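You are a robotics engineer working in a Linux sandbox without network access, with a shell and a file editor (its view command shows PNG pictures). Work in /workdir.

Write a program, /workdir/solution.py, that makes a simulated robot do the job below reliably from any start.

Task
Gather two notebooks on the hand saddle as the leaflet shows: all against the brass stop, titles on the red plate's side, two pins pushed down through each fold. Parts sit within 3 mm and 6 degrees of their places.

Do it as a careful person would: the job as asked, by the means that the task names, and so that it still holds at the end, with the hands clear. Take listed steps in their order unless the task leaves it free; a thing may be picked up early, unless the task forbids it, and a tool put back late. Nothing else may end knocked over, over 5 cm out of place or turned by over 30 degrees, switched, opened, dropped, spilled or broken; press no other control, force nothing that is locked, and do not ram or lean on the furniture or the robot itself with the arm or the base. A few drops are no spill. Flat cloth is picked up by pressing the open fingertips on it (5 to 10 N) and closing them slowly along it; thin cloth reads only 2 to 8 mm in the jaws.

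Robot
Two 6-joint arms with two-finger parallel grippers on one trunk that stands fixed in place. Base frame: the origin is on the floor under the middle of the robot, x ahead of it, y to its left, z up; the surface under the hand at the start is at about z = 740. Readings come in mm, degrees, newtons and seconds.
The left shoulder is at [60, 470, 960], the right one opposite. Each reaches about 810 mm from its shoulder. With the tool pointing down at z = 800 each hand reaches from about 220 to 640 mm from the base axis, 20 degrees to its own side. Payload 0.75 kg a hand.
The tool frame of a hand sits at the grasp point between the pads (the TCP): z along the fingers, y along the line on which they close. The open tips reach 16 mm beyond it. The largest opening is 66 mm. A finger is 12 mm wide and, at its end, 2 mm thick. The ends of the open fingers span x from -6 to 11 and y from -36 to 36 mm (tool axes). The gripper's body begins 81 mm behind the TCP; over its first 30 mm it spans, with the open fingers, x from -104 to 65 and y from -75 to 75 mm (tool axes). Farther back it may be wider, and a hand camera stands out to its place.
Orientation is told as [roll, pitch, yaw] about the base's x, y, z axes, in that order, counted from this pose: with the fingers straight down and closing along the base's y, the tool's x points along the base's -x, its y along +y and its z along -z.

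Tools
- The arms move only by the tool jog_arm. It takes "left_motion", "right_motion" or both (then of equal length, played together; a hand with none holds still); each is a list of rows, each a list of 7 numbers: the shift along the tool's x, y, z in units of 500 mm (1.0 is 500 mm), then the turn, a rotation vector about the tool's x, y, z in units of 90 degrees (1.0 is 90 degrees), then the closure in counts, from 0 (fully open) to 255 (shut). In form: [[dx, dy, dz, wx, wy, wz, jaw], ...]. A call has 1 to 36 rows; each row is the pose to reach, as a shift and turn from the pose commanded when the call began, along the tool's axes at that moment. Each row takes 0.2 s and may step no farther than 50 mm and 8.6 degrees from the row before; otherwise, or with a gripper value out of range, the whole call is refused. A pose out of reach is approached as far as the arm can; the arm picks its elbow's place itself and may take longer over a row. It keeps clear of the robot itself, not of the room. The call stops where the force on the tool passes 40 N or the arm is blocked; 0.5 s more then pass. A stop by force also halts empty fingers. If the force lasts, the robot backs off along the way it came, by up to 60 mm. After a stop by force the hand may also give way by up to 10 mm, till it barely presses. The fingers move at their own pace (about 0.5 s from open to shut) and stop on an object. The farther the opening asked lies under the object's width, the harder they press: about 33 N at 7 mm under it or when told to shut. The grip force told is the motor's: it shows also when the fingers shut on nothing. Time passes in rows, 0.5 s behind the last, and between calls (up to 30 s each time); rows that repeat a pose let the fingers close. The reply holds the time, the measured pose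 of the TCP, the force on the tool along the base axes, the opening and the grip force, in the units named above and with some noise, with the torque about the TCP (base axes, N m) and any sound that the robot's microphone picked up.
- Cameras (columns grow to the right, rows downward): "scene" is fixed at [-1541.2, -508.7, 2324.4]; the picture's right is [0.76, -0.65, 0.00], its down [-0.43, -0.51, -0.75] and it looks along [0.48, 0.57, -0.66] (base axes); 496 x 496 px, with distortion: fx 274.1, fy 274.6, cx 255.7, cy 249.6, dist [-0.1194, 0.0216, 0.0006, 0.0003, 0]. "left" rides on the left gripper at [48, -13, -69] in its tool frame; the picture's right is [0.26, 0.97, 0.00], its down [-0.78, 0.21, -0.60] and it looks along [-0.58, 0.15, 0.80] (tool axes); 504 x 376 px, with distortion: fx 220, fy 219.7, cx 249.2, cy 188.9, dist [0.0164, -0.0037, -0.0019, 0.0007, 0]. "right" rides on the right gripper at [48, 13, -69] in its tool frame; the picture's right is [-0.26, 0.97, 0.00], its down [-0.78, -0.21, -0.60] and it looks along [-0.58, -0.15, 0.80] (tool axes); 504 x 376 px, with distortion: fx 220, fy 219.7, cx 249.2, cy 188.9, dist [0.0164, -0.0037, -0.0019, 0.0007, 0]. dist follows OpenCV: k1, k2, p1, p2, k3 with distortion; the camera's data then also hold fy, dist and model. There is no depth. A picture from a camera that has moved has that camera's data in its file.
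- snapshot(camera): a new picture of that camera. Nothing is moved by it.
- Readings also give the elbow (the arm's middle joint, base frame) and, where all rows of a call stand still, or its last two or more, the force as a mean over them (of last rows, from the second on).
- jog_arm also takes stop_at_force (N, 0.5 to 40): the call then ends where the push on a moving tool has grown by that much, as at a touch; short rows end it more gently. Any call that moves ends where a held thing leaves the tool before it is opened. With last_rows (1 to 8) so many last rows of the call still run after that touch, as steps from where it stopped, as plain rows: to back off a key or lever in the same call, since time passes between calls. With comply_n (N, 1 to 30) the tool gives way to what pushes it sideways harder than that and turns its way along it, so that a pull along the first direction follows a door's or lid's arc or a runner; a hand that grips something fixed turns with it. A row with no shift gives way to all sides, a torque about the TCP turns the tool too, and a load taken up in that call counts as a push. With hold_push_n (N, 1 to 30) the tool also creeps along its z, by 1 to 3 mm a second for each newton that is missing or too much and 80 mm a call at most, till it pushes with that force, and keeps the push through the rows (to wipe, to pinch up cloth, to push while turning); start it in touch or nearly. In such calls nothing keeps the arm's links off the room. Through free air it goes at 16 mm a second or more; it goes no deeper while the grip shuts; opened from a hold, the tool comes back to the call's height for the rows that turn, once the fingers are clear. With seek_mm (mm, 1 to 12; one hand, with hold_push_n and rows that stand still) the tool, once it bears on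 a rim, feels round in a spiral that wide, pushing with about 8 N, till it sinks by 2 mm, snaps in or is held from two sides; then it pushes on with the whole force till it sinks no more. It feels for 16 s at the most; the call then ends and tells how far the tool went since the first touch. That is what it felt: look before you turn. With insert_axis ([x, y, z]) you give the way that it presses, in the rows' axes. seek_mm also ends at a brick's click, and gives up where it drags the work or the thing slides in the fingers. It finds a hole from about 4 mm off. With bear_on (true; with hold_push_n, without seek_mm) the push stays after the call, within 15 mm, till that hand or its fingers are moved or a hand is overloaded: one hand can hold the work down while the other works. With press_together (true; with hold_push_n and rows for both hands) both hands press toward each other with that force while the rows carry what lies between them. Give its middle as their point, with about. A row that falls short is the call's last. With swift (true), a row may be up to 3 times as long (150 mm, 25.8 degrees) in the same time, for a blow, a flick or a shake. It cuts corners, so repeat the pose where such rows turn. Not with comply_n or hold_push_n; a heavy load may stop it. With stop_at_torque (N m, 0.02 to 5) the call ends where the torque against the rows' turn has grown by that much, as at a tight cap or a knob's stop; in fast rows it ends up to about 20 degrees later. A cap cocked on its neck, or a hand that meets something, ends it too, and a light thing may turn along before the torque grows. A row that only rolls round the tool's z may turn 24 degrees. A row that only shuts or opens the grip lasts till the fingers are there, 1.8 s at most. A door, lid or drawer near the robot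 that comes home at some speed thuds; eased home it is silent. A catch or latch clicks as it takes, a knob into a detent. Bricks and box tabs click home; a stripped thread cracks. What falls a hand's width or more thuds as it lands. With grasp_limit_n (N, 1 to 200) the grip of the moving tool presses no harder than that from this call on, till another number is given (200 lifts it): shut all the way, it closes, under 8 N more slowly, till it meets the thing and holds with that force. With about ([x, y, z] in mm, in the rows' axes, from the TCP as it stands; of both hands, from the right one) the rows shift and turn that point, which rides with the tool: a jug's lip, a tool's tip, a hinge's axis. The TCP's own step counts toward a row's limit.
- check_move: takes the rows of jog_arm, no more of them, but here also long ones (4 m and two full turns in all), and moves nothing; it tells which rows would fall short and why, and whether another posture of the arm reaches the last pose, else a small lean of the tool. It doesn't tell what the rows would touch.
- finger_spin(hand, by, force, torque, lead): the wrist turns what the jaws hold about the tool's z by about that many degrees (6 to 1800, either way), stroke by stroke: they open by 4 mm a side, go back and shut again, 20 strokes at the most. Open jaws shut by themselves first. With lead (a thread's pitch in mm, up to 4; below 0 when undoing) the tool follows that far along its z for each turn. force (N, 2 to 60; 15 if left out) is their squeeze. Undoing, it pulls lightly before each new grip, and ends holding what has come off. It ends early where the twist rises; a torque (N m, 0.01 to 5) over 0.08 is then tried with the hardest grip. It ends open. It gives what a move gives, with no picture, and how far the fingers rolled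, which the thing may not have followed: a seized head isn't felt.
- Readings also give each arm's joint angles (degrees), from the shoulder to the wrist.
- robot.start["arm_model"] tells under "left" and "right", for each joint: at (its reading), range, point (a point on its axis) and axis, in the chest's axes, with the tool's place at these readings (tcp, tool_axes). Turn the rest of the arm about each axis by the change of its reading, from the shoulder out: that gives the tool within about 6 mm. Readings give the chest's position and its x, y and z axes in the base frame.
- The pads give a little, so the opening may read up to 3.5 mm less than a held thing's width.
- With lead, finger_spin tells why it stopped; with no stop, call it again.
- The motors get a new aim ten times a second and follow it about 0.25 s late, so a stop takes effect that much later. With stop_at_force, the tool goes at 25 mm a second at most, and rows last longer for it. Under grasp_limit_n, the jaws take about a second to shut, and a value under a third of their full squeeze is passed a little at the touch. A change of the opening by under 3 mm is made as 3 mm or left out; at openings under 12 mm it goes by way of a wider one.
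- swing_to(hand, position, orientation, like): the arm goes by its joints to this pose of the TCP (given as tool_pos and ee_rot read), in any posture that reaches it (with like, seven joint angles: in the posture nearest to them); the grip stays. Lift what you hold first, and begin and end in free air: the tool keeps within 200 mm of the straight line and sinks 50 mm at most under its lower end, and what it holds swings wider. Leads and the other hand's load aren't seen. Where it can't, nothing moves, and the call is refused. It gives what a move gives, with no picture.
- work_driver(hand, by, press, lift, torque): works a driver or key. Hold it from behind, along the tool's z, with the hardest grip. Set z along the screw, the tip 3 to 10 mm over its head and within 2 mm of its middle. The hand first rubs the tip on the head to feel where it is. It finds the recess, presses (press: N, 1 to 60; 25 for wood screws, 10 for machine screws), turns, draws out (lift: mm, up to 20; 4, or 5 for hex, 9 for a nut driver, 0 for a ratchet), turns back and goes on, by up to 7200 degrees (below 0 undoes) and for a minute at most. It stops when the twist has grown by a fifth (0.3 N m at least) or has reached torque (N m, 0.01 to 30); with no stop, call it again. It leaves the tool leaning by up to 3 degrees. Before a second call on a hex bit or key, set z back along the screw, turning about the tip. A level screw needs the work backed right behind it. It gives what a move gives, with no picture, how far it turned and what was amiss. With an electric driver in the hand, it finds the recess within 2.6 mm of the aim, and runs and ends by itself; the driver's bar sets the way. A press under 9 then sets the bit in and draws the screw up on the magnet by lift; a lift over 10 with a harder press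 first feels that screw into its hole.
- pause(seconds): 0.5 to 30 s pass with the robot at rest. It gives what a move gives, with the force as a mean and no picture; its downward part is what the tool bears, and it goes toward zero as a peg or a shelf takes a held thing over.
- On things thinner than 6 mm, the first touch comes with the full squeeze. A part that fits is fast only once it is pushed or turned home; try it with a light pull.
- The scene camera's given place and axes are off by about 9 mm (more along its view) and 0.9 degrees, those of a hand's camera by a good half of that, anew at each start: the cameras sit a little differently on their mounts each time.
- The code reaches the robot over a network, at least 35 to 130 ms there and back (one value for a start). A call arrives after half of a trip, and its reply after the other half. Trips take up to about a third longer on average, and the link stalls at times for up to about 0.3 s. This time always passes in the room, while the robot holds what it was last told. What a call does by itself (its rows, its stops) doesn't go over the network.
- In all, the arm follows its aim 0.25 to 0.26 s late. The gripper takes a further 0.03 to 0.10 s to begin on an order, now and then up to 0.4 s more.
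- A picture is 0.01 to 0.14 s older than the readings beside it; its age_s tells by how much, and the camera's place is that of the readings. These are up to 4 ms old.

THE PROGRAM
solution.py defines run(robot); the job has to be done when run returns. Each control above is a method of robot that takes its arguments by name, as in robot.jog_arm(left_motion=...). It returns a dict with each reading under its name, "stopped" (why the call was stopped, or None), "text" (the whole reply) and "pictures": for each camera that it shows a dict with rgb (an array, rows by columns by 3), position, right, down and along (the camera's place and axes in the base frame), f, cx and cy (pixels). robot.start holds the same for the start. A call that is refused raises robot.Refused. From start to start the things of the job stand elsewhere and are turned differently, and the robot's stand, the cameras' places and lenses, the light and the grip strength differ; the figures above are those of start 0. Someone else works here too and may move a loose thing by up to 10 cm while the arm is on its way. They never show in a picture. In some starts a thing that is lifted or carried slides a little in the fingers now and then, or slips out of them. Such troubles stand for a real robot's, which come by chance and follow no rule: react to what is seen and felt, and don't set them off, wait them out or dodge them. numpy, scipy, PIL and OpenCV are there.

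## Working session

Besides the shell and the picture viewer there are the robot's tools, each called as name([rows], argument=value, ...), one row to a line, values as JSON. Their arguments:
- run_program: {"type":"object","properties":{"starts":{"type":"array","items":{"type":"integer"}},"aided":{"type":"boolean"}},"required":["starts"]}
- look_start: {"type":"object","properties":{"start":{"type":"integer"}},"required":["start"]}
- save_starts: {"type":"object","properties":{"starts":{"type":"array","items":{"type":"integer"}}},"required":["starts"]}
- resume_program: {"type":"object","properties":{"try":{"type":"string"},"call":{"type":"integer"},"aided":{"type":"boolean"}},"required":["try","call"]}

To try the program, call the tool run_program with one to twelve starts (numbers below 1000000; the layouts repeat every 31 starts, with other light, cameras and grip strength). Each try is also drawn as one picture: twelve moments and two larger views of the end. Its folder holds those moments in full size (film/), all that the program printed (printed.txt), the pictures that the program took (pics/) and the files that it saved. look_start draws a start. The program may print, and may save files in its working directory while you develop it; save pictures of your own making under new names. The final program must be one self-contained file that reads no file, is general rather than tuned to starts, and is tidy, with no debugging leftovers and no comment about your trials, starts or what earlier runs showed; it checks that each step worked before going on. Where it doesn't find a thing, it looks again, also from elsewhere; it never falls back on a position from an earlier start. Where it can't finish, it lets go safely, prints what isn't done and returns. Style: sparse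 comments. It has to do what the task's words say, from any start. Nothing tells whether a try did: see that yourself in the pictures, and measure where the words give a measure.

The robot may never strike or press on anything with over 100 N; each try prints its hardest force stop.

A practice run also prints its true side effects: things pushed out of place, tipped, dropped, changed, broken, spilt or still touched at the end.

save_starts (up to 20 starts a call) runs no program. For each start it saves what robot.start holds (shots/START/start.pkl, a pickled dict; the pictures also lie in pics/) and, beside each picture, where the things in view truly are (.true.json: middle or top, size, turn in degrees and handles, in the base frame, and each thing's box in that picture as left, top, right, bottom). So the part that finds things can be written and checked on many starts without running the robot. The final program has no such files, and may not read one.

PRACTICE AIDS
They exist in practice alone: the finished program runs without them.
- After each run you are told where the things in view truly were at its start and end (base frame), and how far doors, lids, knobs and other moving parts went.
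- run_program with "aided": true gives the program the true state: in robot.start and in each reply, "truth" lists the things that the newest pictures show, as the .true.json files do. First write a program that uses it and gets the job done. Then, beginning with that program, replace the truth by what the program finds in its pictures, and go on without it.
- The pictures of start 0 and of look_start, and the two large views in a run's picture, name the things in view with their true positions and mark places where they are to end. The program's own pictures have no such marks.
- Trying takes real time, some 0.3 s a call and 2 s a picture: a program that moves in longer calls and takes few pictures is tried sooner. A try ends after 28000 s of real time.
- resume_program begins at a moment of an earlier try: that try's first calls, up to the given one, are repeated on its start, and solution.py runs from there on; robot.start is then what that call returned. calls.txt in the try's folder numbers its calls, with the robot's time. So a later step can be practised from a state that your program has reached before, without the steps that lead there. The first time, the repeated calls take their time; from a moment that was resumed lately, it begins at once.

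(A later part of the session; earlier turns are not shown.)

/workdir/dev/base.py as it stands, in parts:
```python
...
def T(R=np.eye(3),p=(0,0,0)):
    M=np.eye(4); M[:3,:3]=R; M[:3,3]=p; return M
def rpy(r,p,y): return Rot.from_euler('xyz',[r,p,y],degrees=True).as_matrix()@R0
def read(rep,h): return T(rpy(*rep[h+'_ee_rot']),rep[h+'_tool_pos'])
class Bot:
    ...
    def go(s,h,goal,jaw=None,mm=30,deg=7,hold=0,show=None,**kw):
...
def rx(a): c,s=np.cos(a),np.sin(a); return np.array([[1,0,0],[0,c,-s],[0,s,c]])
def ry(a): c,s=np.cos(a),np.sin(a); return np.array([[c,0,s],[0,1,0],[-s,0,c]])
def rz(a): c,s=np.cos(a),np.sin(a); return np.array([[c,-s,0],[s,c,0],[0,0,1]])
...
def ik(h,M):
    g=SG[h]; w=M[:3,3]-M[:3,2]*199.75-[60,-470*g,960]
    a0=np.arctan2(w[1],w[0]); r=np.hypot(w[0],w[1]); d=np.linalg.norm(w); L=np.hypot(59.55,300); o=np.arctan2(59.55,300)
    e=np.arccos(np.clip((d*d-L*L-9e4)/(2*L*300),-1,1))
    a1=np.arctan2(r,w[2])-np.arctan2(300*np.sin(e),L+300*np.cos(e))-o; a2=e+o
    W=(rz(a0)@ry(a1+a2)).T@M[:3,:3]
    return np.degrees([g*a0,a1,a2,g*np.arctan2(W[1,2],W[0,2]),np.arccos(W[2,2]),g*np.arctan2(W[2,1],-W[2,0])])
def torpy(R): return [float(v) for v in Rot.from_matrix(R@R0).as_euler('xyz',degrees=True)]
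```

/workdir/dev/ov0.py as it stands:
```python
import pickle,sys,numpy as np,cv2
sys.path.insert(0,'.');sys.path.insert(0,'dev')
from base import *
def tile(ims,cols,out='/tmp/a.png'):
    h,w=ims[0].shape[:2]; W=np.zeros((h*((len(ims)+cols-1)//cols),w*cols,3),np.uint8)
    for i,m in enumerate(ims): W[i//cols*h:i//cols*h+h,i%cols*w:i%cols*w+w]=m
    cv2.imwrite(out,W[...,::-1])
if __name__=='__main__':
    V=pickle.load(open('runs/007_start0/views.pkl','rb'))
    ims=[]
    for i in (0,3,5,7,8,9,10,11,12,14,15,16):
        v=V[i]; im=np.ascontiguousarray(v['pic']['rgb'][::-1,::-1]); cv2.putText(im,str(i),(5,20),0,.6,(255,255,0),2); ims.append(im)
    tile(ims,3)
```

View /tmp/a.png

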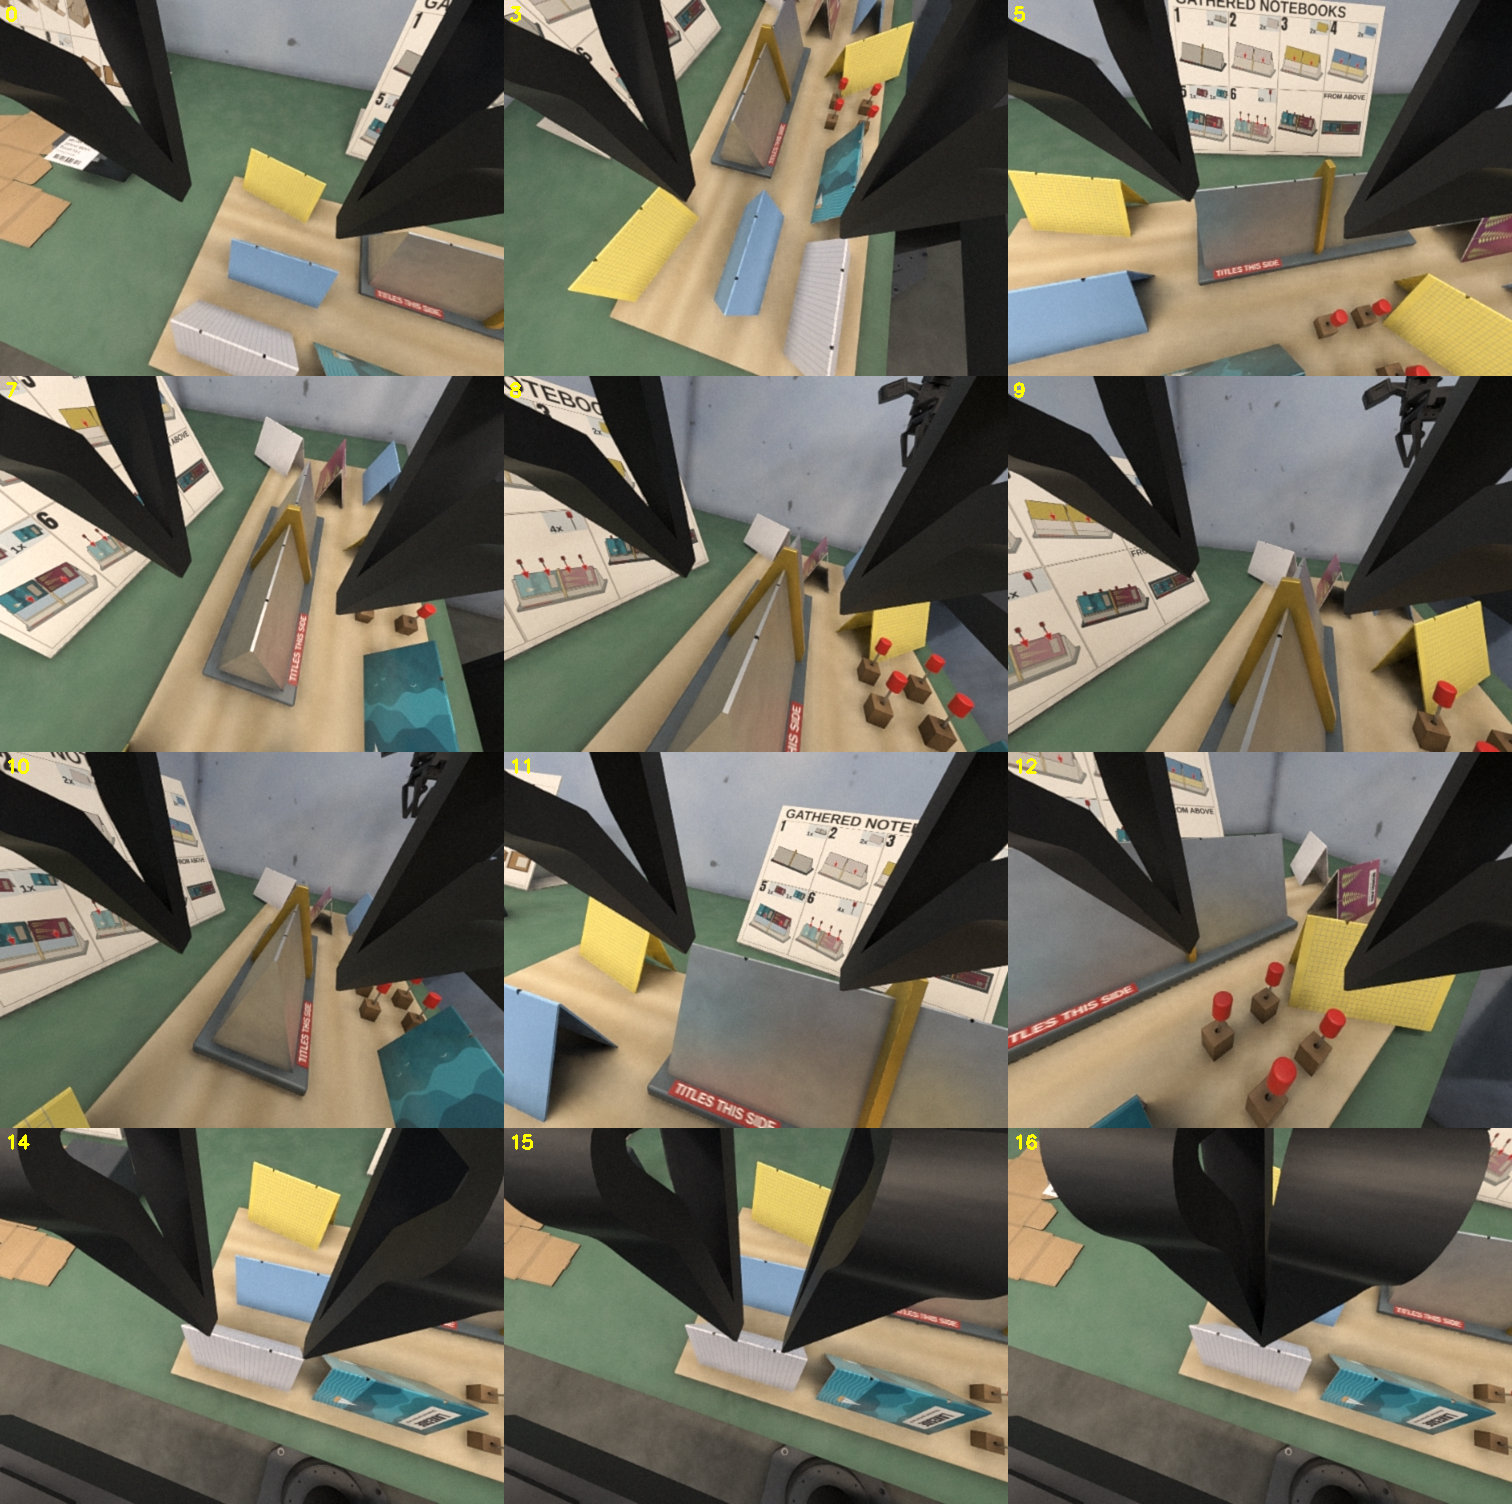

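```bash
cd /workdir; cat > dev/boxcal.py <<'E'
import pickle,sys,json,numpy as np,cv2
sys.path.insert(0,'.');sys.path.insert(0,'dev')
from base import *
from scipy.optimize import least_squares
np.set_printoptions(suppress=True,precision=1,linewidth=180,floatmode='fixed',sign=' ')
def camT(p):
    U,_,Vt=np.linalg.svd(np.array([p['right'],p['down'],p['along']]).T); return T(U@Vt,p['position'])
def proj(p,C,P):
    X=(P-C[:3,3])@C[:3,:3]; x,y=X[:,0]/X[:,2],X[:,1]/X[:,2]; k1,k2,p1,p2,k3=p['dist']; r=x*x+y*y; g=1+r*(k1+r*(k2+r*k3))
    return np.stack([p['f']*(x*g+2*p1*x*y+p2*(r+2*x*x))+p['cx'],p['fy']*(y*g+p1*(r+2*y*y)+2*p2*x*y)+p['cy']],1)
def dT(v): return T(Rot.from_rotvec(v[:3],degrees=True).as_matrix(),v[3:6])
def verts(t):
    a,b,c=np.array(t['size'])/2
    if 'folded' in t['name']: P=[(s*a,y,z) for s in(-1,1) for y,z in((-b,-c),(b,-c),(-1.5,c),(1.5,c))]
    elif 'pin' in t['name']: P=[(6.5*np.cos(k),6.5*np.sin(k),z) for k in np.arange(8)*np.pi/4 for z in (30,14)]+[(0,0,-30)]
    else: return None
    return np.array(P)@rz(np.radians(t['yaw'])).T+t['centre']
def boxfit(p,truth):
    C0=camT(p); it=[(verts(t),t['box']) for t in truth if 'box' in t and 'folded' in t['name'] and t['tilt']==0 and min(t['box'][:2])>3 and t['box'][2]<500 and t['box'][3]<372]
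    if len(it)<3: return None
    def f(v):
        C=C0@dT(v); o=[]
        for P,b in it: u=proj(p,C,P); o+=list(np.r_[u.min(0),u.max(0)]-b)
        return np.r_[o,v[3:]*.03]
    r=least_squares(f,np.zeros(6),loss='soft_l1'); return C0@dT(r.x),np.median(abs(r.fun)),len(it)
if __name__=='__main__':
  for run in sys.argv[1:]:
    for i,v in enumerate(pickle.load(open(f'runs/{run}/views.pkl','rb'))):
        r=boxfit(v['pic'],v['truth'])
        if r is None: continue
        C0=camT(v['pic']); M=read(v['rep'],v['h']); Mt=r[0]@np.linalg.inv(C0)@M; E=np.linalg.inv(M)@Mt
        print(f"{i:2d}",v['h'][0],np.array(v['rep'][v['h']+'_joint angles'])[[0,1,3,4,5,6]].round().astype(int),'world',Rot.from_matrix(Mt[:3,:3]@M[:3,:3].T).as_rotvec(degrees=True),Mt[:3,3]-M[:3,3],'tool',Rot.from_matrix(E[:3,:3]).as_rotvec(degrees=True),E[:3,3],round(r[1],1),r[2])
E
python3 dev/boxcal.py 007_start0 007_start1
```

```text
(no output)
```

```bash
cd /workdir; python3 - <<'E'
import pickle
V=pickle.load(open('runs/007_start0/views.pkl','rb'))
print(V[3]['truth'][:2], V[3]['pic'].keys(), V[3]['rep'].keys())
E
ls runs/007_start0/pics | head; python3 - <<'E'
import sys; sys.path.insert(0,'/workdir/dev')
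from boxcal import *
for s in range(31):
    d=pickle.load(open(f'/workdir/shots/{s}/start.pkl','rb'))
    for h in('left','right'):
        p=d['pictures'][h]; r=boxfit(p,json.load(open(f'/workdir/shots/{s}/pics/000_{h}.true.json'))['things'])
        if r is None or s>14: continue
        C0=camT(p); M=read(d,h); Mt=r[0]@np.linalg.inv(C0)@M; E=np.linalg.inv(M)@Mt
        print(s,h[0],'world',Rot.from_matrix(Mt[:3,:3]@M[:3,:3].T).as_rotvec(degrees=True),Mt[:3,3]-M[:3,3],round(r[1],1),r[2])
E
```

```text
[{'name': 'gathering saddle', 'centre': [511.0, 14.0, 824.0], 'size': [330.0, 110.0, 144.0], 'yaw': -89.0, 'tilt': 0, 'foot_top_z': [752.0, 896.0]}, {'name': 'white folded section', 'centre': [342.0, 332.0, 795.0], 'size': [140.0, 65.0, 86.0], 'yaw': -89.0, 'tilt': 0, 'foot_top_z': [752.0, 838.0]}] dict_keys(['position', 'right', 'down', 'along', 'f', 'cx', 'cy', 'fy', 'dist', 'model', 'age_s', 'rgb']) dict_keys(['stopped', 'time', 'left_tool_pos', 'left_ee_rot', 'left_wrist_force', 'left_mean force', 'left_wrist_torque', 'left_opening', 'left_finger_force', 'left_joint angles', 'left_elbow', 'right_tool_pos', 'right_ee_rot', 'right_wrist_force', 'right_mean force', 'right_wrist_torque', 'right_opening', 'right_finger_force', 'right_joint angles', 'right_elbow', 'chest position', 'chest axes', 'pictures'])
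000_left.json
000_left.png
000_right.json
000_right.png
000_scene.json
000_scene.png
004_left.json
004_left.png
008_left.json
008_left.png
0 l world [-0.8 -1.7  2.3] [-20.2  -0.5  -5.7] 0.9 5
0 r world [-1.6 -0.4  0.3] [  7.1  -1.7 -11.7] 0.2 3
1 l world [ 2.2 -0.2  3.0] [-3.3 -2.9  4.7] 0.2 3
2 l world [-0.7 -2.2 -0.4] [-19.1 -10.2   0.7] 0.5 3
2 r world [-1.5 -2.1 -1.2] [ 1.9  0.2 -4.4] 0.2 4
3 r world [-0.2 -2.3  2.6] [-13.5   9.1   6.9] 0.4 4
4 r world [-4.3  0.4  1.6] [ 7.1 11.2 -0.1] 0.5 3
5 r world [-3.0 -1.1 -1.5] [-5.0 18.8 -1.0] 0.3 4
6 l world [-1.5 -3.7 -2.2] [-5.0  9.1 -3.6] 0.6 5
6 r world [-0.3  1.9  2.2] [10.0 -1.3 -5.3] 0.4 4
7 l world [ 1.2 -1.2 -0.3] [10.7 -9.3  7.7] 1.5 3
7 r world [-0.6 -3.4  1.3] [-15.1   7.0  -0.7] 0.4 3
8 l world [ 0.0 -3.5 -1.4] [-13.1  -1.8  -2.4] 0.5 3
8 r world [ 2.2  3.4 -2.6] [ 3.9  8.0  3.5] 0.4 4
9 l world [-3.0 -6.7 -1.4] [-43.2  -4.1  -6.8] 1.2 3
9 r world [-2.8 -1.6 -1.0] [-1.0  9.6 -7.7] 0.2 3
10 l world [-1.6 -3.2 -3.2] [-19.3 -19.3 -18.4] 1.0 4
10 r world [ 0.8  0.3 -0.3] [ 4.7 -0.6 -4.7] 0.4 3
11 l world [-1.7 -1.0 -3.0] [ 0.6 -5.6 -3.6] 0.5 5
11 r world [ 0.2  0.7  1.5] [-6.8  6.7  3.7] 0.2 4
12 l world [ 6.7 -4.9  2.5] [-6.6  9.3 -5.1] 0.6 3
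12 r world [-0.2 -0.9  0.4] [-2.4  0.3 -0.3] 0.1 4
13 l world [ 8.9 -1.0  1.3] [  2.8 -28.0 -27.8] 1.2 3
13 r world [ 0.3 -0.6 -0.7] [  8.3  -4.3 -15.2] 0.3 3
14 l world [-0.1  3.4  3.8] [  4.9 -13.8  17.5] 0.8 5
14 r world [ 0.2  3.4 -0.5] [ 9.6 -0.8 30.2] 1.0 4
```

```bash
cd /workdir; cat > dev/e4.py <<'E'
def pose(p,yaw,a=0,b=0): return T(rpy(0,0,yaw)@rx(np.radians(b))@ry(np.radians(-a)),p)
def run(robot):
    b=Bot(robot); out=[]
    def sw(h,M):
        try: r=robot.swing_to(hand=h,position=[float(v) for v in M[:3,3]],orientation=torpy(M[:3,:3]),like=[float(v) for v in np.insert(ik(h,M),2,0)])
        except robot.Refused as e: print('refused',h,M[:3,3],e); return False
        b.cmd[h]=M; b.last=r; return True
    def shot(h,arm=None):
        r=robot.pause(seconds=0.5); s=robot.snapshot(camera=h)
        out.append(dict(h=h,rep={k:v for k,v in r.items() if k not in('truth','text')},pic=s['pictures'][h],truth=s.get('truth'),cmd=b.cmd[h].copy()))
        print(len(out)-1,h,r['left_tool_pos'],r['left_ee_rot'],r['left_opening'],r['left_finger_force'],[(t['centre'],t['size'],t['yaw'],t['tilt']) for t in s['truth'] if 'teal' in t['name']])
    sw('right',pose((330,-60,930),90,30))
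    h='left'
    sw(h,pose((344,162,900),-89,25)); shot(h); shot('right')
    b.go(h,pose((344,162,850),-89,25),mm=10); shot(h)
    b.go(h,pose((344,162,838),-89,25),mm=5); shot(h)
    b.go(h,b.cmd[h],jaw=255,hold=1,grasp_limit_n=10); shot(h); shot('right')
    b.go(h,pose((344,162,960),-89,25),mm=15); shot(h); shot('right')
    b.go(h,b.cmd[h],jaw=255,hold=3,grasp_limit_n=200); shot(h)
    b.go(h,pose((344,162,960),-89,25,20),mm=15); shot(h); shot('right')
    b.go(h,pose((344,162,960),0,25,0),mm=15); shot(h); shot('right')
    pickle.dump(out,open('views.pkl','wb'))
E
cat dev/base.py dev/e4.py > solution.py
cat > dev/show.py <<'E'
import pickle,sys,glob,numpy as np,cv2
sys.path.insert(0,'dev')
from ov0 import tile
f=sorted(glob.glob('runs/*/views.pkl'))[-1]; V=pickle.load(open(f,'rb')); sc=float(sys.argv[1]); ims=[]
for i in map(int,sys.argv[3:]):
    im=cv2.resize(np.ascontiguousarray(V[i]['pic']['rgb'][::-1,::-1]),None,fx=sc,fy=sc,interpolation=cv2.INTER_CUBIC); cv2.putText(im,str(i),(5,20),0,.6,(255,255,0),2); ims.append(im)
tile(ims,int(sys.argv[2]))
E
```

```text
(no output)
```

run_program(starts=[0], aided=true)

```text
start 0: the program ran to its end; ended at 37 s after 35 calls; force stops 0; side effects: none; picture: runs/008_start0/film.png
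truly, at the start (base frame, mm): gathering saddle middle [511.0, 14.0, 824.0], turned -89.0 degrees; white folded section middle [342.0, 332.0, 795.0], turned -89.0 degrees; white folded section middle [601.0, -355.0, 795.0], turned -39.0 degrees; yellow folded section middle [341.0, -108.0, 795.0], turned 42.0 degrees; yellow folded section middle [594.0, 333.0, 795.0], turned 75.0 degrees; blue folded section middle [447.0, 303.0, 795.0], turned -89.0 degrees; blue folded section middle [350.0, -308.0, 795.0], turned -89.0 degrees; teal folded cover middle [344.0, 162.0, 795.0], turned -89.0 degrees; purple folded cover middle [455.0, -277.0, 795.0], turned -89.0 degrees; red register pin middle [324.0, 35.0, 782.0], turned -89.0 degrees; red register pin middle [325.0, -15.0, 782.0], turned -89.0 degrees; red register pin middle [379.0, 36.0, 782.0], turned -89.0 degrees; red register pin middle [380.0, -14.0, 782.0], turned -89.0 degrees; gathering board middle [451.0, 13.0, 757.0], turned -89.0 degrees
truly, at the end (base frame, mm): gathering saddle middle [511.0, 14.0, 824.0], turned -89.0 degrees; white folded section middle [342.0, 332.0, 795.0], turned -89.0 degrees; white folded section middle [601.0, -355.0, 795.0], turned -39.0 degrees; yellow folded section middle [341.0, -108.0, 795.0], turned 42.0 degrees; yellow folded section middle [594.0, 333.0, 795.0], turned 75.0 degrees; blue folded section middle [447.0, 303.0, 795.0], turned -89.0 degrees; blue folded section middle [350.0, -308.0, 795.0], turned -89.0 degrees; teal folded cover middle [338.0, 159.0, 795.0], turned -85.0 degrees; purple folded cover middle [455.0, -277.0, 795.0], turned -89.0 degrees; red register pin middle [324.0, 35.0, 782.0], turned -89.0 degrees; red register pin middle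 [325.0, -15.0, 782.0], turned -89.0 degrees; red register pin middle [379.0, 36.0, 782.0], turned -89.0 degrees; red register pin middle [380.0, -14.0, 782.0], turned -89.0 degrees; gathering board middle [451.0, 13.0, 757.0], turned -89.0 degrees
0 left [340.9, 163.5, 888.9] [-1.4, -23.7, -88.7] 66.0 0.0 [([344.0, 162.0, 795.0], [140.0, 64.0, 86.0], -89.0, 0)]
1 right [340.9, 163.6, 889.0] [-1.4, -23.7, -88.7] 66.0 0.0 [([344.0, 162.0, 795.0], [140.0, 64.0, 86.0], -89.0, 0)]
2 left [342.0, 162.4, 848.1] [-0.4, -24.5, -89.1] 66.0 0.0 [([344.0, 162.0, 795.0], [140.0, 64.0, 86.0], -89.0, 0)]
3 left [341.9, 162.5, 836.0] [-0.4, -24.5, -89.1] 66.0 0.0 [([344.0, 162.0, 795.0], [140.0, 64.0, 86.0], -89.0, 0)]
4 left [342.2, 162.9, 834.9] [-0.2, -24.6, -89.1] 14.1 8.9 [([345.0, 162.0, 795.0], [140.0, 64.0, 86.0], -90.0, 0)]
5 right [342.2, 162.9, 834.9] [-0.2, -24.6, -89.1] 14.1 8.8 [([345.0, 162.0, 795.0], [140.0, 64.0, 86.0], -90.0, 0)]
6 left [340.4, 164.5, 945.7] [-1.7, -23.6, -88.4] 13.9 8.5 [([340.0, 162.0, 906.0], [140.0, 64.0, 86.0], -90.0, 1)]
7 right [340.6, 164.4, 946.1] [-1.7, -23.6, -88.4] 13.9 9.3 [([340.0, 161.0, 907.0], [140.0, 64.0, 86.0], -90.0, 1)]
8 left [340.9, 163.9, 946.7] [-1.6, -23.7, -88.4] 0.0 26.0 [([338.0, 159.0, 795.0], [140.0, 64.0, 86.0], -85.0, 0)]
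9 left [340.0, 165.1, 947.4] [-22.9, -21.8, -79.7] 0.0 25.9 [([338.0, 159.0, 795.0], [140.0, 64.0, 86.0], -85.0, 0)]
10 right [340.2, 165.0, 947.5] [-22.9, -21.8, -79.7] 0.0 25.8 [([338.0, 159.0, 795.0], [140.0, 64.0, 86.0], -85.0, 0)]
11 left [340.5, 165.6, 947.8] [1.2, -23.7, -0.6] 0.0 26.0 [([338.0, 159.0, 795.0], [140.0, 64.0, 86.0], -85.0, 0)]
12 right [340.6, 165.5, 947.9] [1.2, -23.8, -0.6] 0.0 25.7 [([338.0, 159.0, 795.0], [140.0, 64.0, 86.0], -85.0, 0)]
```

```bash
cd /workdir; python3 dev/show.py 1 3 0 1 3 4 5 6 7 8 10 11 12
```

```text
(no output)
```

View /tmp/a.png

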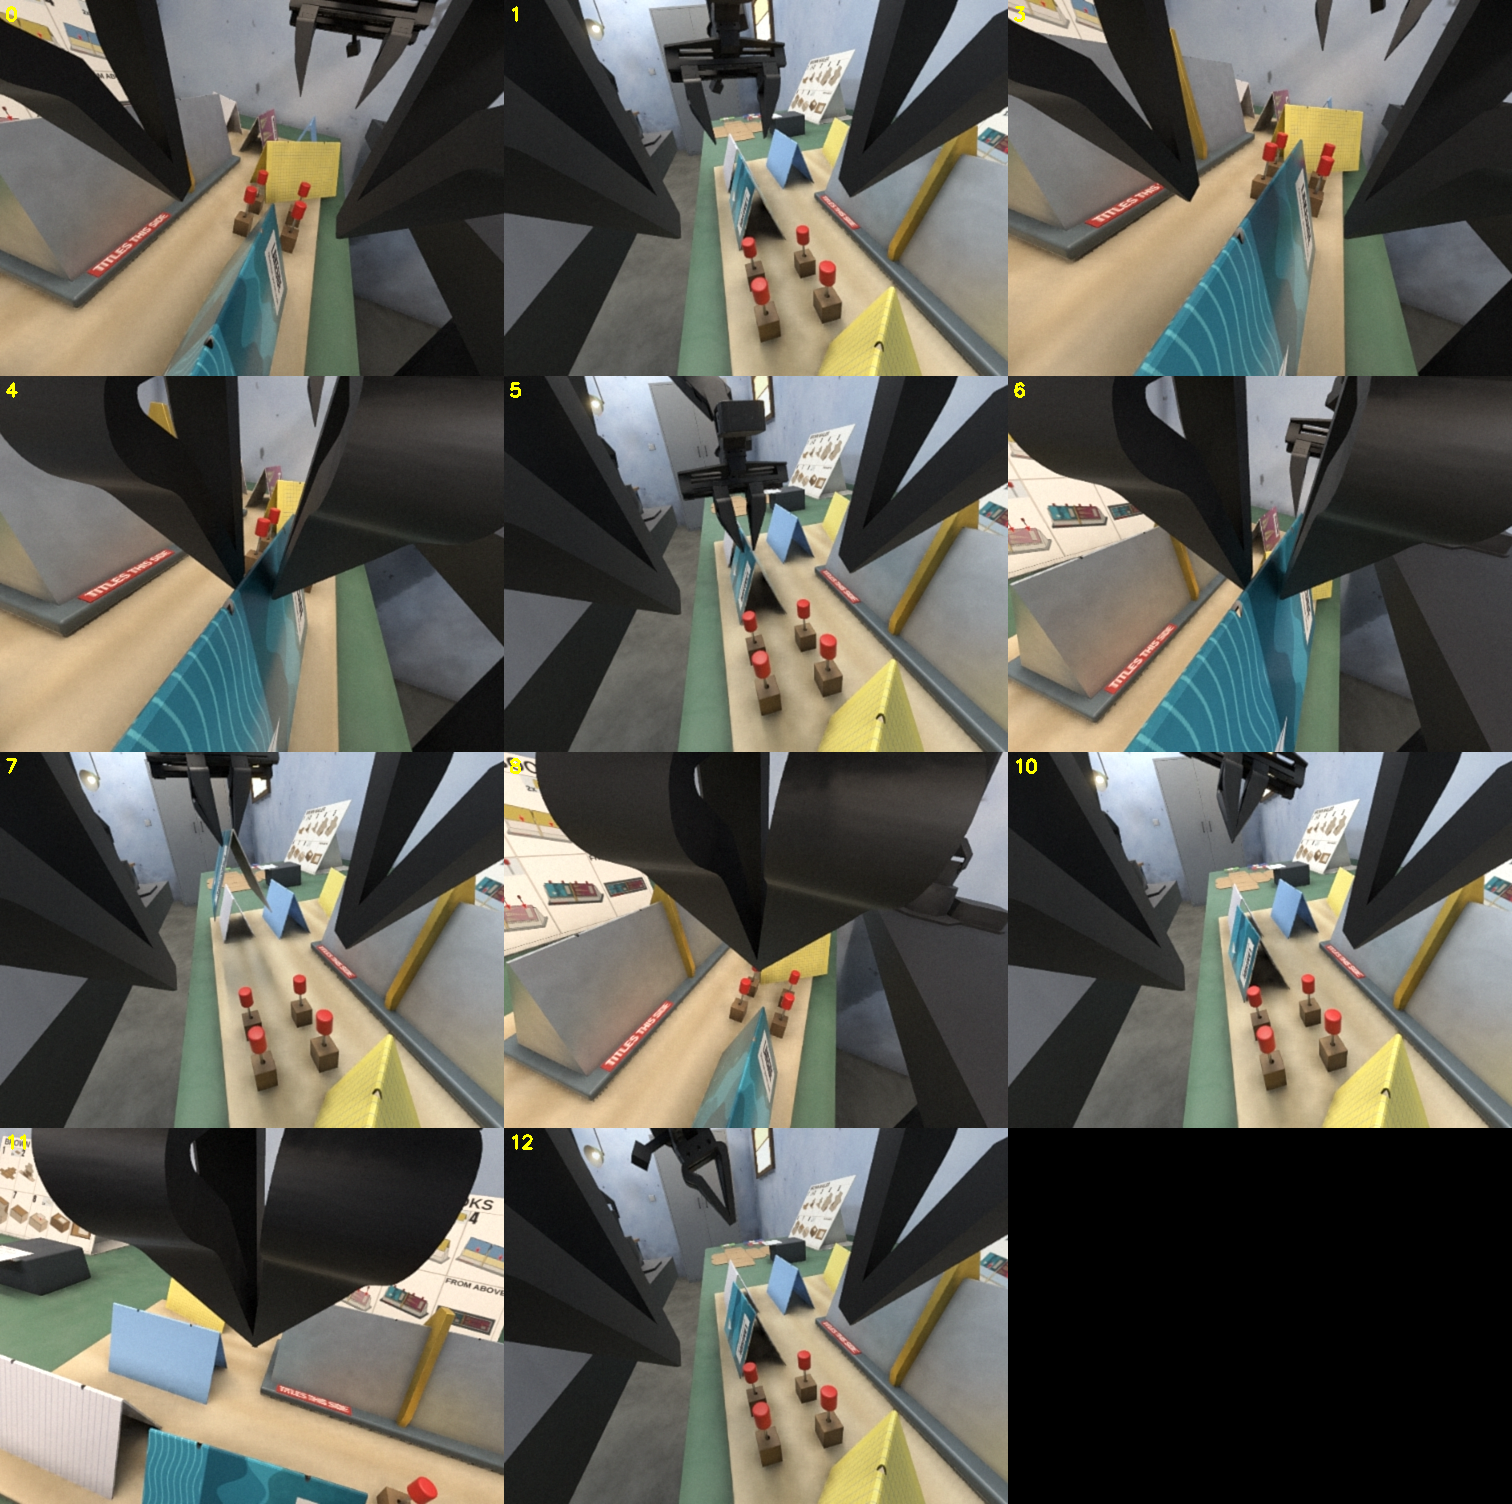

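```bash
cd /workdir; python3 - <<'E'
import pickle,sys,numpy as np,cv2
sys.path.insert(0,'dev')
from ov0 import tile
V=pickle.load(open('runs/008_start0/views.pkl','rb')); W=pickle.load(open('runs/007_start0/views.pkl','rb'))
def c(v,x,y,r=25): 
    im=np.pad(v['pic']['rgb'][::-1,::-1],((40,40),(40,40),(0,0)))[y+40-r:y+40+r,x+40-r:x+40+r]
    return cv2.resize(im,(360,360),interpolation=cv2.INTER_CUBIC)
tile([c(V[0],211,343),c(V[3],232,238),c(V[6],231,235),c(V[1],377,343),c(V[11],200,318),c(W[9],272,260),c(W[8],245,262),c(W[12],268,337,38)],4)
E
```

```text
(no output)
```

View /tmp/a.png

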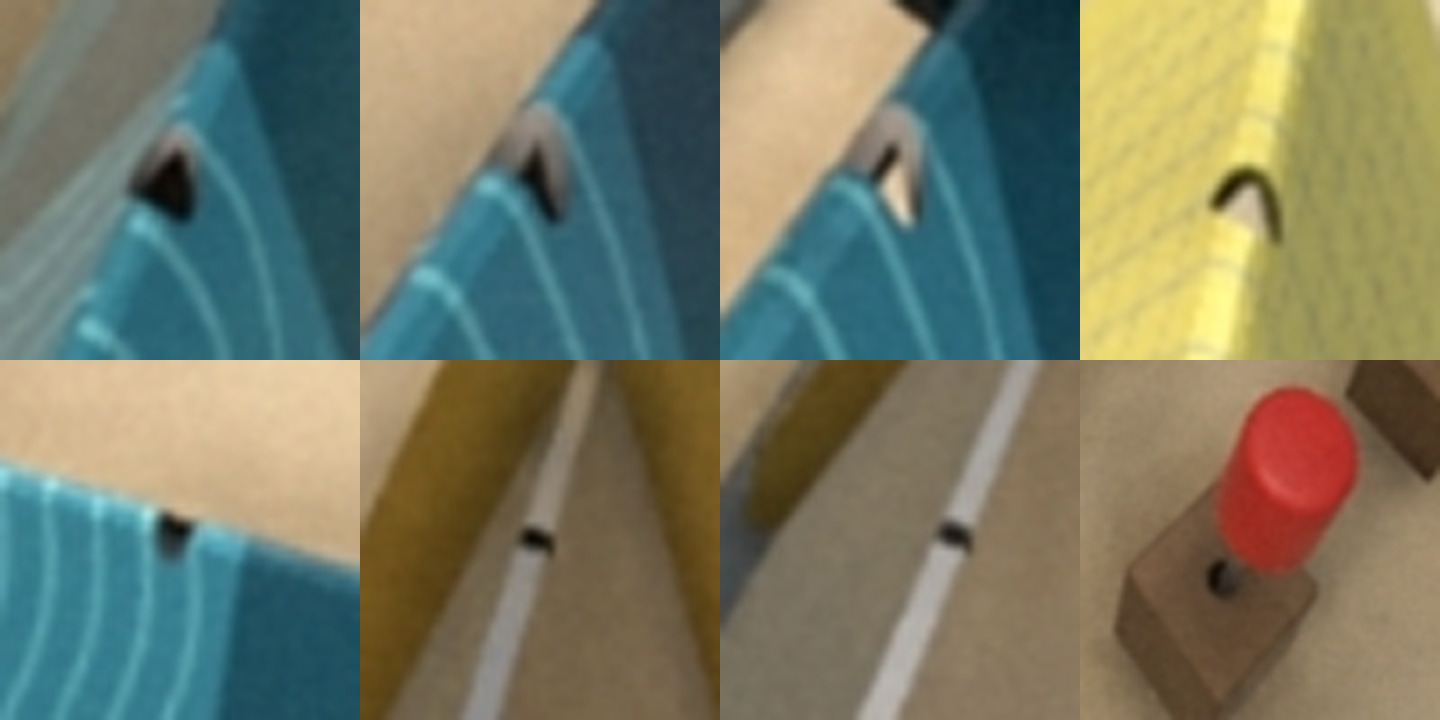

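```bash
cd /workdir; cat > dev/fit0.py <<'E'
import pickle,sys,json,numpy as np,cv2
sys.path.insert(0,'.');sys.path.insert(0,'dev')
from base import *
from boxcal import camT,proj,dT
from ov0 import tile
from scipy.ndimage import gaussian_filter1d
def prism(prof,x0,x1,caps=True,crease=None,endcrease=1):
    P=np.array(prof,float); n=len(P); Q=np.roll(P,-1,0); d=Q-P
    N=np.c_[np.zeros(n),d[:,1],-d[:,0]]; N/=np.linalg.norm(N,axis=1)[:,None]
    at=lambda x,A:np.c_[np.full(n,x),A]; X=np.tile([1.,0,0],(n,1))
    E=np.concatenate([np.stack([at(x0,P),at(x1,P)],1),np.stack([at(x0,P),at(x0,Q)],1),np.stack([at(x1,P),at(x1,Q)],1)])
    n1=np.r_[N,N,N]; n2=np.r_[np.roll(N,1,0),-X,X]
    tr=[np.stack([at(x0,P),at(x1,P),at(x1,Q)],1),np.stack([at(x0,P),at(x1,Q),at(x0,Q)],1)]
    if caps:
        for x in(x0,x1):
            A=at(x,P); tr.append(np.array([[A[0],A[i],A[i+1]] for i in range(1,n-1)]))
    cr=np.r_[np.ones(n) if crease is None else crease,np.full(2*n,endcrease)]
    return E,n1,n2,cr,np.concatenate(tr)
def join(*s): return tuple(np.concatenate(x) for x in zip(*s))
def sym(half): return list(half)+[(-y,z) for y,z in half[::-1] if y]
G=dict(tl=70,tw=32.4,th=86,tt=1.3,tr=1.5,cw=32,ct=1.0,bl=165,bw=55,bh=10,wl=155,ww=44,wh=128,wt=1.5,sl=4,sw=54,st=4,sh=144,Bl=420,Bw=160,Bh=12)
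def tent(g,w,t):
    r=g['tr']; a=np.radians(20); h=g['th']
    prof=sym([(w-t*np.cos(a),0),(w,t*np.sin(a)),(r*np.cos(a),h-r+r*np.sin(a)),(r*.55,h-r*.15),(0,h)])+[(0,h-r+(r-t)/np.sin(a))]
    return prism(prof,-g['tl'],g['tl'],False,np.zeros(len(prof)),0)
def shapes(g):
    return dict(section=tent(g,g['tw'],g['tt']),cover=tent(g,g['cw'],g['ct']),
      saddle=join(prism(sym([(g['bw'],0),(g['bw'],g['bh'])]),-g['bl'],g['bl']),prism(sym([(g['ww'],g['bh']),(g['wt'],g['wh'])]),-g['wl'],g['wl']),prism(sym([(g['sw'],g['bh']),(g['st'],g['sh'])]),-g['sl'],g['sl'])),
      board=prism(sym([(g['Bw'],-g['Bh']),(g['Bw'],0)]),-g['Bl'],g['Bl']))
def ap(M,P): return P@M[:3,:3].T+M[:3,3]
def hidden(c,P,tris):
    d=P-c; a=tris[:,0]; e1=tris[:,1]-a; e2=tris[:,2]-a; s=c-a
    n=np.cross(e1,e2); det=-d@n.T; det[abs(det)<1e-9]=1e-9
    u=(d@np.cross(e2,s).T)/det; q=np.cross(s,e1); v=(d@q.T)/det; t=(e2*q).sum(1)/det
    L=np.linalg.norm(d,axis=1)[:,None]
    return ((u>=0)&(v>=0)&(u+v<=1)&(t>0)&((1-t)*L>1.0)).any(1)
def fingermask(rgb):
    g=cv2.GaussianBlur(rgb,(0,0),1.2).astype(float); m=((g.max(2)<75)&(g.max(2)-g.min(2)<22)).astype(np.uint8)
    m=cv2.morphologyEx(m,cv2.MORPH_OPEN,np.ones((5,5)))
    n,l,st,_=cv2.connectedComponentsWithStats(m); keep=[i for i in range(1,n) if st[i,4]>3000]
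    return cv2.dilate(np.isin(l,keep).astype(np.uint8),np.ones((11,11)))>0
def samples(p,C,objs,SH,step=7):
    c=C[:3,3]; out=[]; tris=np.concatenate([ap(M,SH[k][4]) for k,M in objs])
    for oi,(k,M) in enumerate(objs):
        E,n1,n2,cr,_=SH[k]; cl=ap(np.linalg.inv(M),c); v=cl-E.mean(1)
        f1=(v*n1).sum(1)>0; f2=(v*n2).sum(1)>0
        for e in np.where((f1!=f2)|(f1&f2&(cr>0)))[0]:
            L=np.linalg.norm(E[e,1]-E[e,0])
            if L<5: continue
            t=np.linspace(0,1,int(L/2)+3); P=ap(M,E[e,0]+t[:,None]*(E[e,1]-E[e,0])); X=(P-c)@C[:3,:3]
            ok=(X[:,2]>20)&(abs(X[:,0])<1.3*X[:,2])&(abs(X[:,1])<X[:,2])
            if ok.sum()<2: continue
            t=t[ok]; u=proj(p,C,P[ok]); s=np.r_[0,np.cumsum(np.linalg.norm(np.diff(u,axis=0),axis=1))]
            n=int((s[-1]-4)/step)
            if n<1: continue
            tt=np.interp(2+(np.arange(n)+.5)*(s[-1]-4)/n,s,t)
            out+=[(oi,e,x,f1[e]!=f2[e]) for x in tt]
    S=np.array(out); P,D=points(S,objs,SH); u=proj(p,C,P); d=proj(p,C,P+D*.5)-u; d/=np.linalg.norm(d,axis=1)[:,None]
    ok=(u[:,0]>5)&(u[:,0]<498)&(u[:,1]>5)&(u[:,1]<370)
    ok[ok]=~p['mask'][u[ok,1].astype(int),u[ok,0].astype(int)]; ok[ok]=~hidden(c,P[ok],tris)
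    return S[ok],u[ok],np.c_[-d[ok,1],d[ok,0]]
def points(S,objs,SH):
    P=np.zeros((len(S),3)); D=P.copy()
    for oi,(k,M) in enumerate(objs):
        m=S[:,0]==oi; E=SH[k][0][S[m,1].astype(int)]; d=E[:,1]-E[:,0]
        P[m]=ap(M,E[:,0]+S[m,2:3]*d); D[m]=d@M[:3,:3].T/np.linalg.norm(d,axis=1)[:,None]
    return P,D
def profile(p,u,n,r):
    o=np.arange(-r-1,r+1.01,.5); tg=np.c_[n[:,1],-n[:,0]]; acc=0
    for k in(-3,-1.5,0,1.5,3):
        xy=(u[:,None]+o[None,:,None]*n[:,None]+k*tg[:,None]).astype(np.float32)
        acc=acc+cv2.remap(p['img'],xy[...,0],xy[...,1],cv2.INTER_CUBIC,borderMode=cv2.BORDER_REPLICATE)/5
    return o,np.linalg.norm(gaussian_filter1d(acc,1.2,axis=1,order=1,mode='nearest'),axis=2)*2
def search(p,u,n,r):
    o,g=profile(p,u,n,r); pk=(g[:,1:-1]>g[:,:-2])&(g[:,1:-1]>=g[:,2:])&(g[:,1:-1]>3)
    sc=pk*np.minimum(g[:,1:-1],25)*np.exp(-.5*(o[1:-1]/(.6*r))**2); i=sc.argmax(1)+1; k=np.arange(len(u))
    a,b,c=g[k,i-1],g[k,i],g[k,i+1]; off=o[i]+.25*(a-c)/np.minimum(a-2*b+c,-1e-6)
    return off,np.where(sc.max(1)>0,np.minimum(b/12,1),0)
def prep(p): p['img']=p['rgb'].astype(np.float32); p['mask']=fingermask(p['rgb'])
def coarse(p,C,objs,SH):
    S,u,n=samples(p,C,objs,SH); P,_=points(S,objs,SH); o,g=profile(p,u,n,45); g=np.minimum(g,12); g=gaussian_filter1d(g,3,axis=1)
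    J=np.stack([((proj(p,C@dT(np.eye(6)[j]*.1),P)-u)*n).sum(1)/.1 for j in range(6)],1)
    rng=np.random.default_rng(0); mu=np.zeros(6); sd=np.array([3,3,3,8,8,8.]); k=np.arange(len(u))
    for it in range(10):
        X=mu+rng.normal(size=(4000,6))*sd; sc=g[k,np.clip(((X@J.T-o[0])*2).round().astype(int),0,len(o)-1)].mean(1)
        B=X[np.argsort(-sc)[:40]]; mu=B[:10].mean(0); sd=B.std(0)*1.0+[.1,.1,.1,.5,.5,.5]
    return C@dT(mu)
def icp(p,C,objs,SH,radii=(8,5,3,2)):
    for r in radii:
        S,u,n=samples(p,C,objs,SH); P,_=points(S,objs,SH); off,w=search(p,u,n,r)
        J=np.stack([((proj(p,C@dT(np.eye(6)[j]*.01),P)-u)*n).sum(1)/.01 for j in range(6)],1); x=np.zeros(6)
        for it in range(8):
            W=w/(1+((off-J@x)/(r*.2))**2); x=np.linalg.solve(J.T@(J*W[:,None])+np.eye(6)*1e-3,J.T@(W*off))
        C=C@dT(x)
    return C,np.mean((abs(off-J@x)<.8)&(w>0)),len(u)
def objs_of(truth):
    o=[]
    for t in truth:
        k=[k for k in('section','cover','saddle','board') if t['name'].endswith(k)]
        if k and t['tilt']==0: o.append((k[0],T(rz(np.radians(t['yaw'])),[*t['centre'][:2],752])))
    return o
def draw(p,C,objs,SH,sc=2):
    S,u,n=samples(p,C,objs,SH,4); im=cv2.resize(p['rgb'],None,fx=sc,fy=sc,interpolation=cv2.INTER_CUBIC)
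    for a,s in zip(u,S): cv2.circle(im,tuple(((a+.5)*sc*16-8).astype(int)),12,(255,0,255) if s[3] else (0,255,0),-1,cv2.LINE_AA,4)
    return np.ascontiguousarray(im[::-1,::-1])
if __name__=='__main__':
    V=pickle.load(open('runs/007_start0/views.pkl','rb')); SH=shapes(G)
    objs=objs_of(json.load(open('shots/0/pics/000_left.true.json'))['things'])
    for i,v in enumerate(V):
        p=v['pic']; prep(p); C=camT(p); C=coarse(p,C,objs,SH); C,q,n=icp(p,C,objs,SH); v['C']=C; v['q']=q; print(i,round(q,2),n,end=' | ')
    pickle.dump((V,objs),open('/tmp/v0.pkl','wb'))
    tile([draw(V[i]['pic'],V[i]['C'],objs,SH,1.5) for i in(3,5,7,11)],2)
E
time python3 dev/fit0.py
```

```text
0 0.72 281 | 1 0.76 268 | 2 0.81 305 | 3 0.73 467 | 4 0.84 292 | 5 0.64 355 | 6 0.62 314 | 7 0.72 422 | 8 0.62 330 | 9 0.56 310 | 10 0.66 370 | 11 0.53 261 | 12 0.54 322 | 13 0.91 254 | 14 0.87 248 | 15 0.81 228 | 16 0.79 221 | 17 0.65 239 | 18 0.66 241 | 19 0.83 295 | 20 0.75 418 | 21 0.89 178 | 22 0.62 349 | 23 0.65 289 | 24 0.61 358 | 25 0.62 289 | 26 0.68 350 | 27 0.69 252 | 28 0.52 336 | 29 0.84 252 | 30 0.72 239 | 31 0.7 230 | 32 0.71 249 | 
real	0m7.505s
user	0m12.049s
sys	0m0.482s
```

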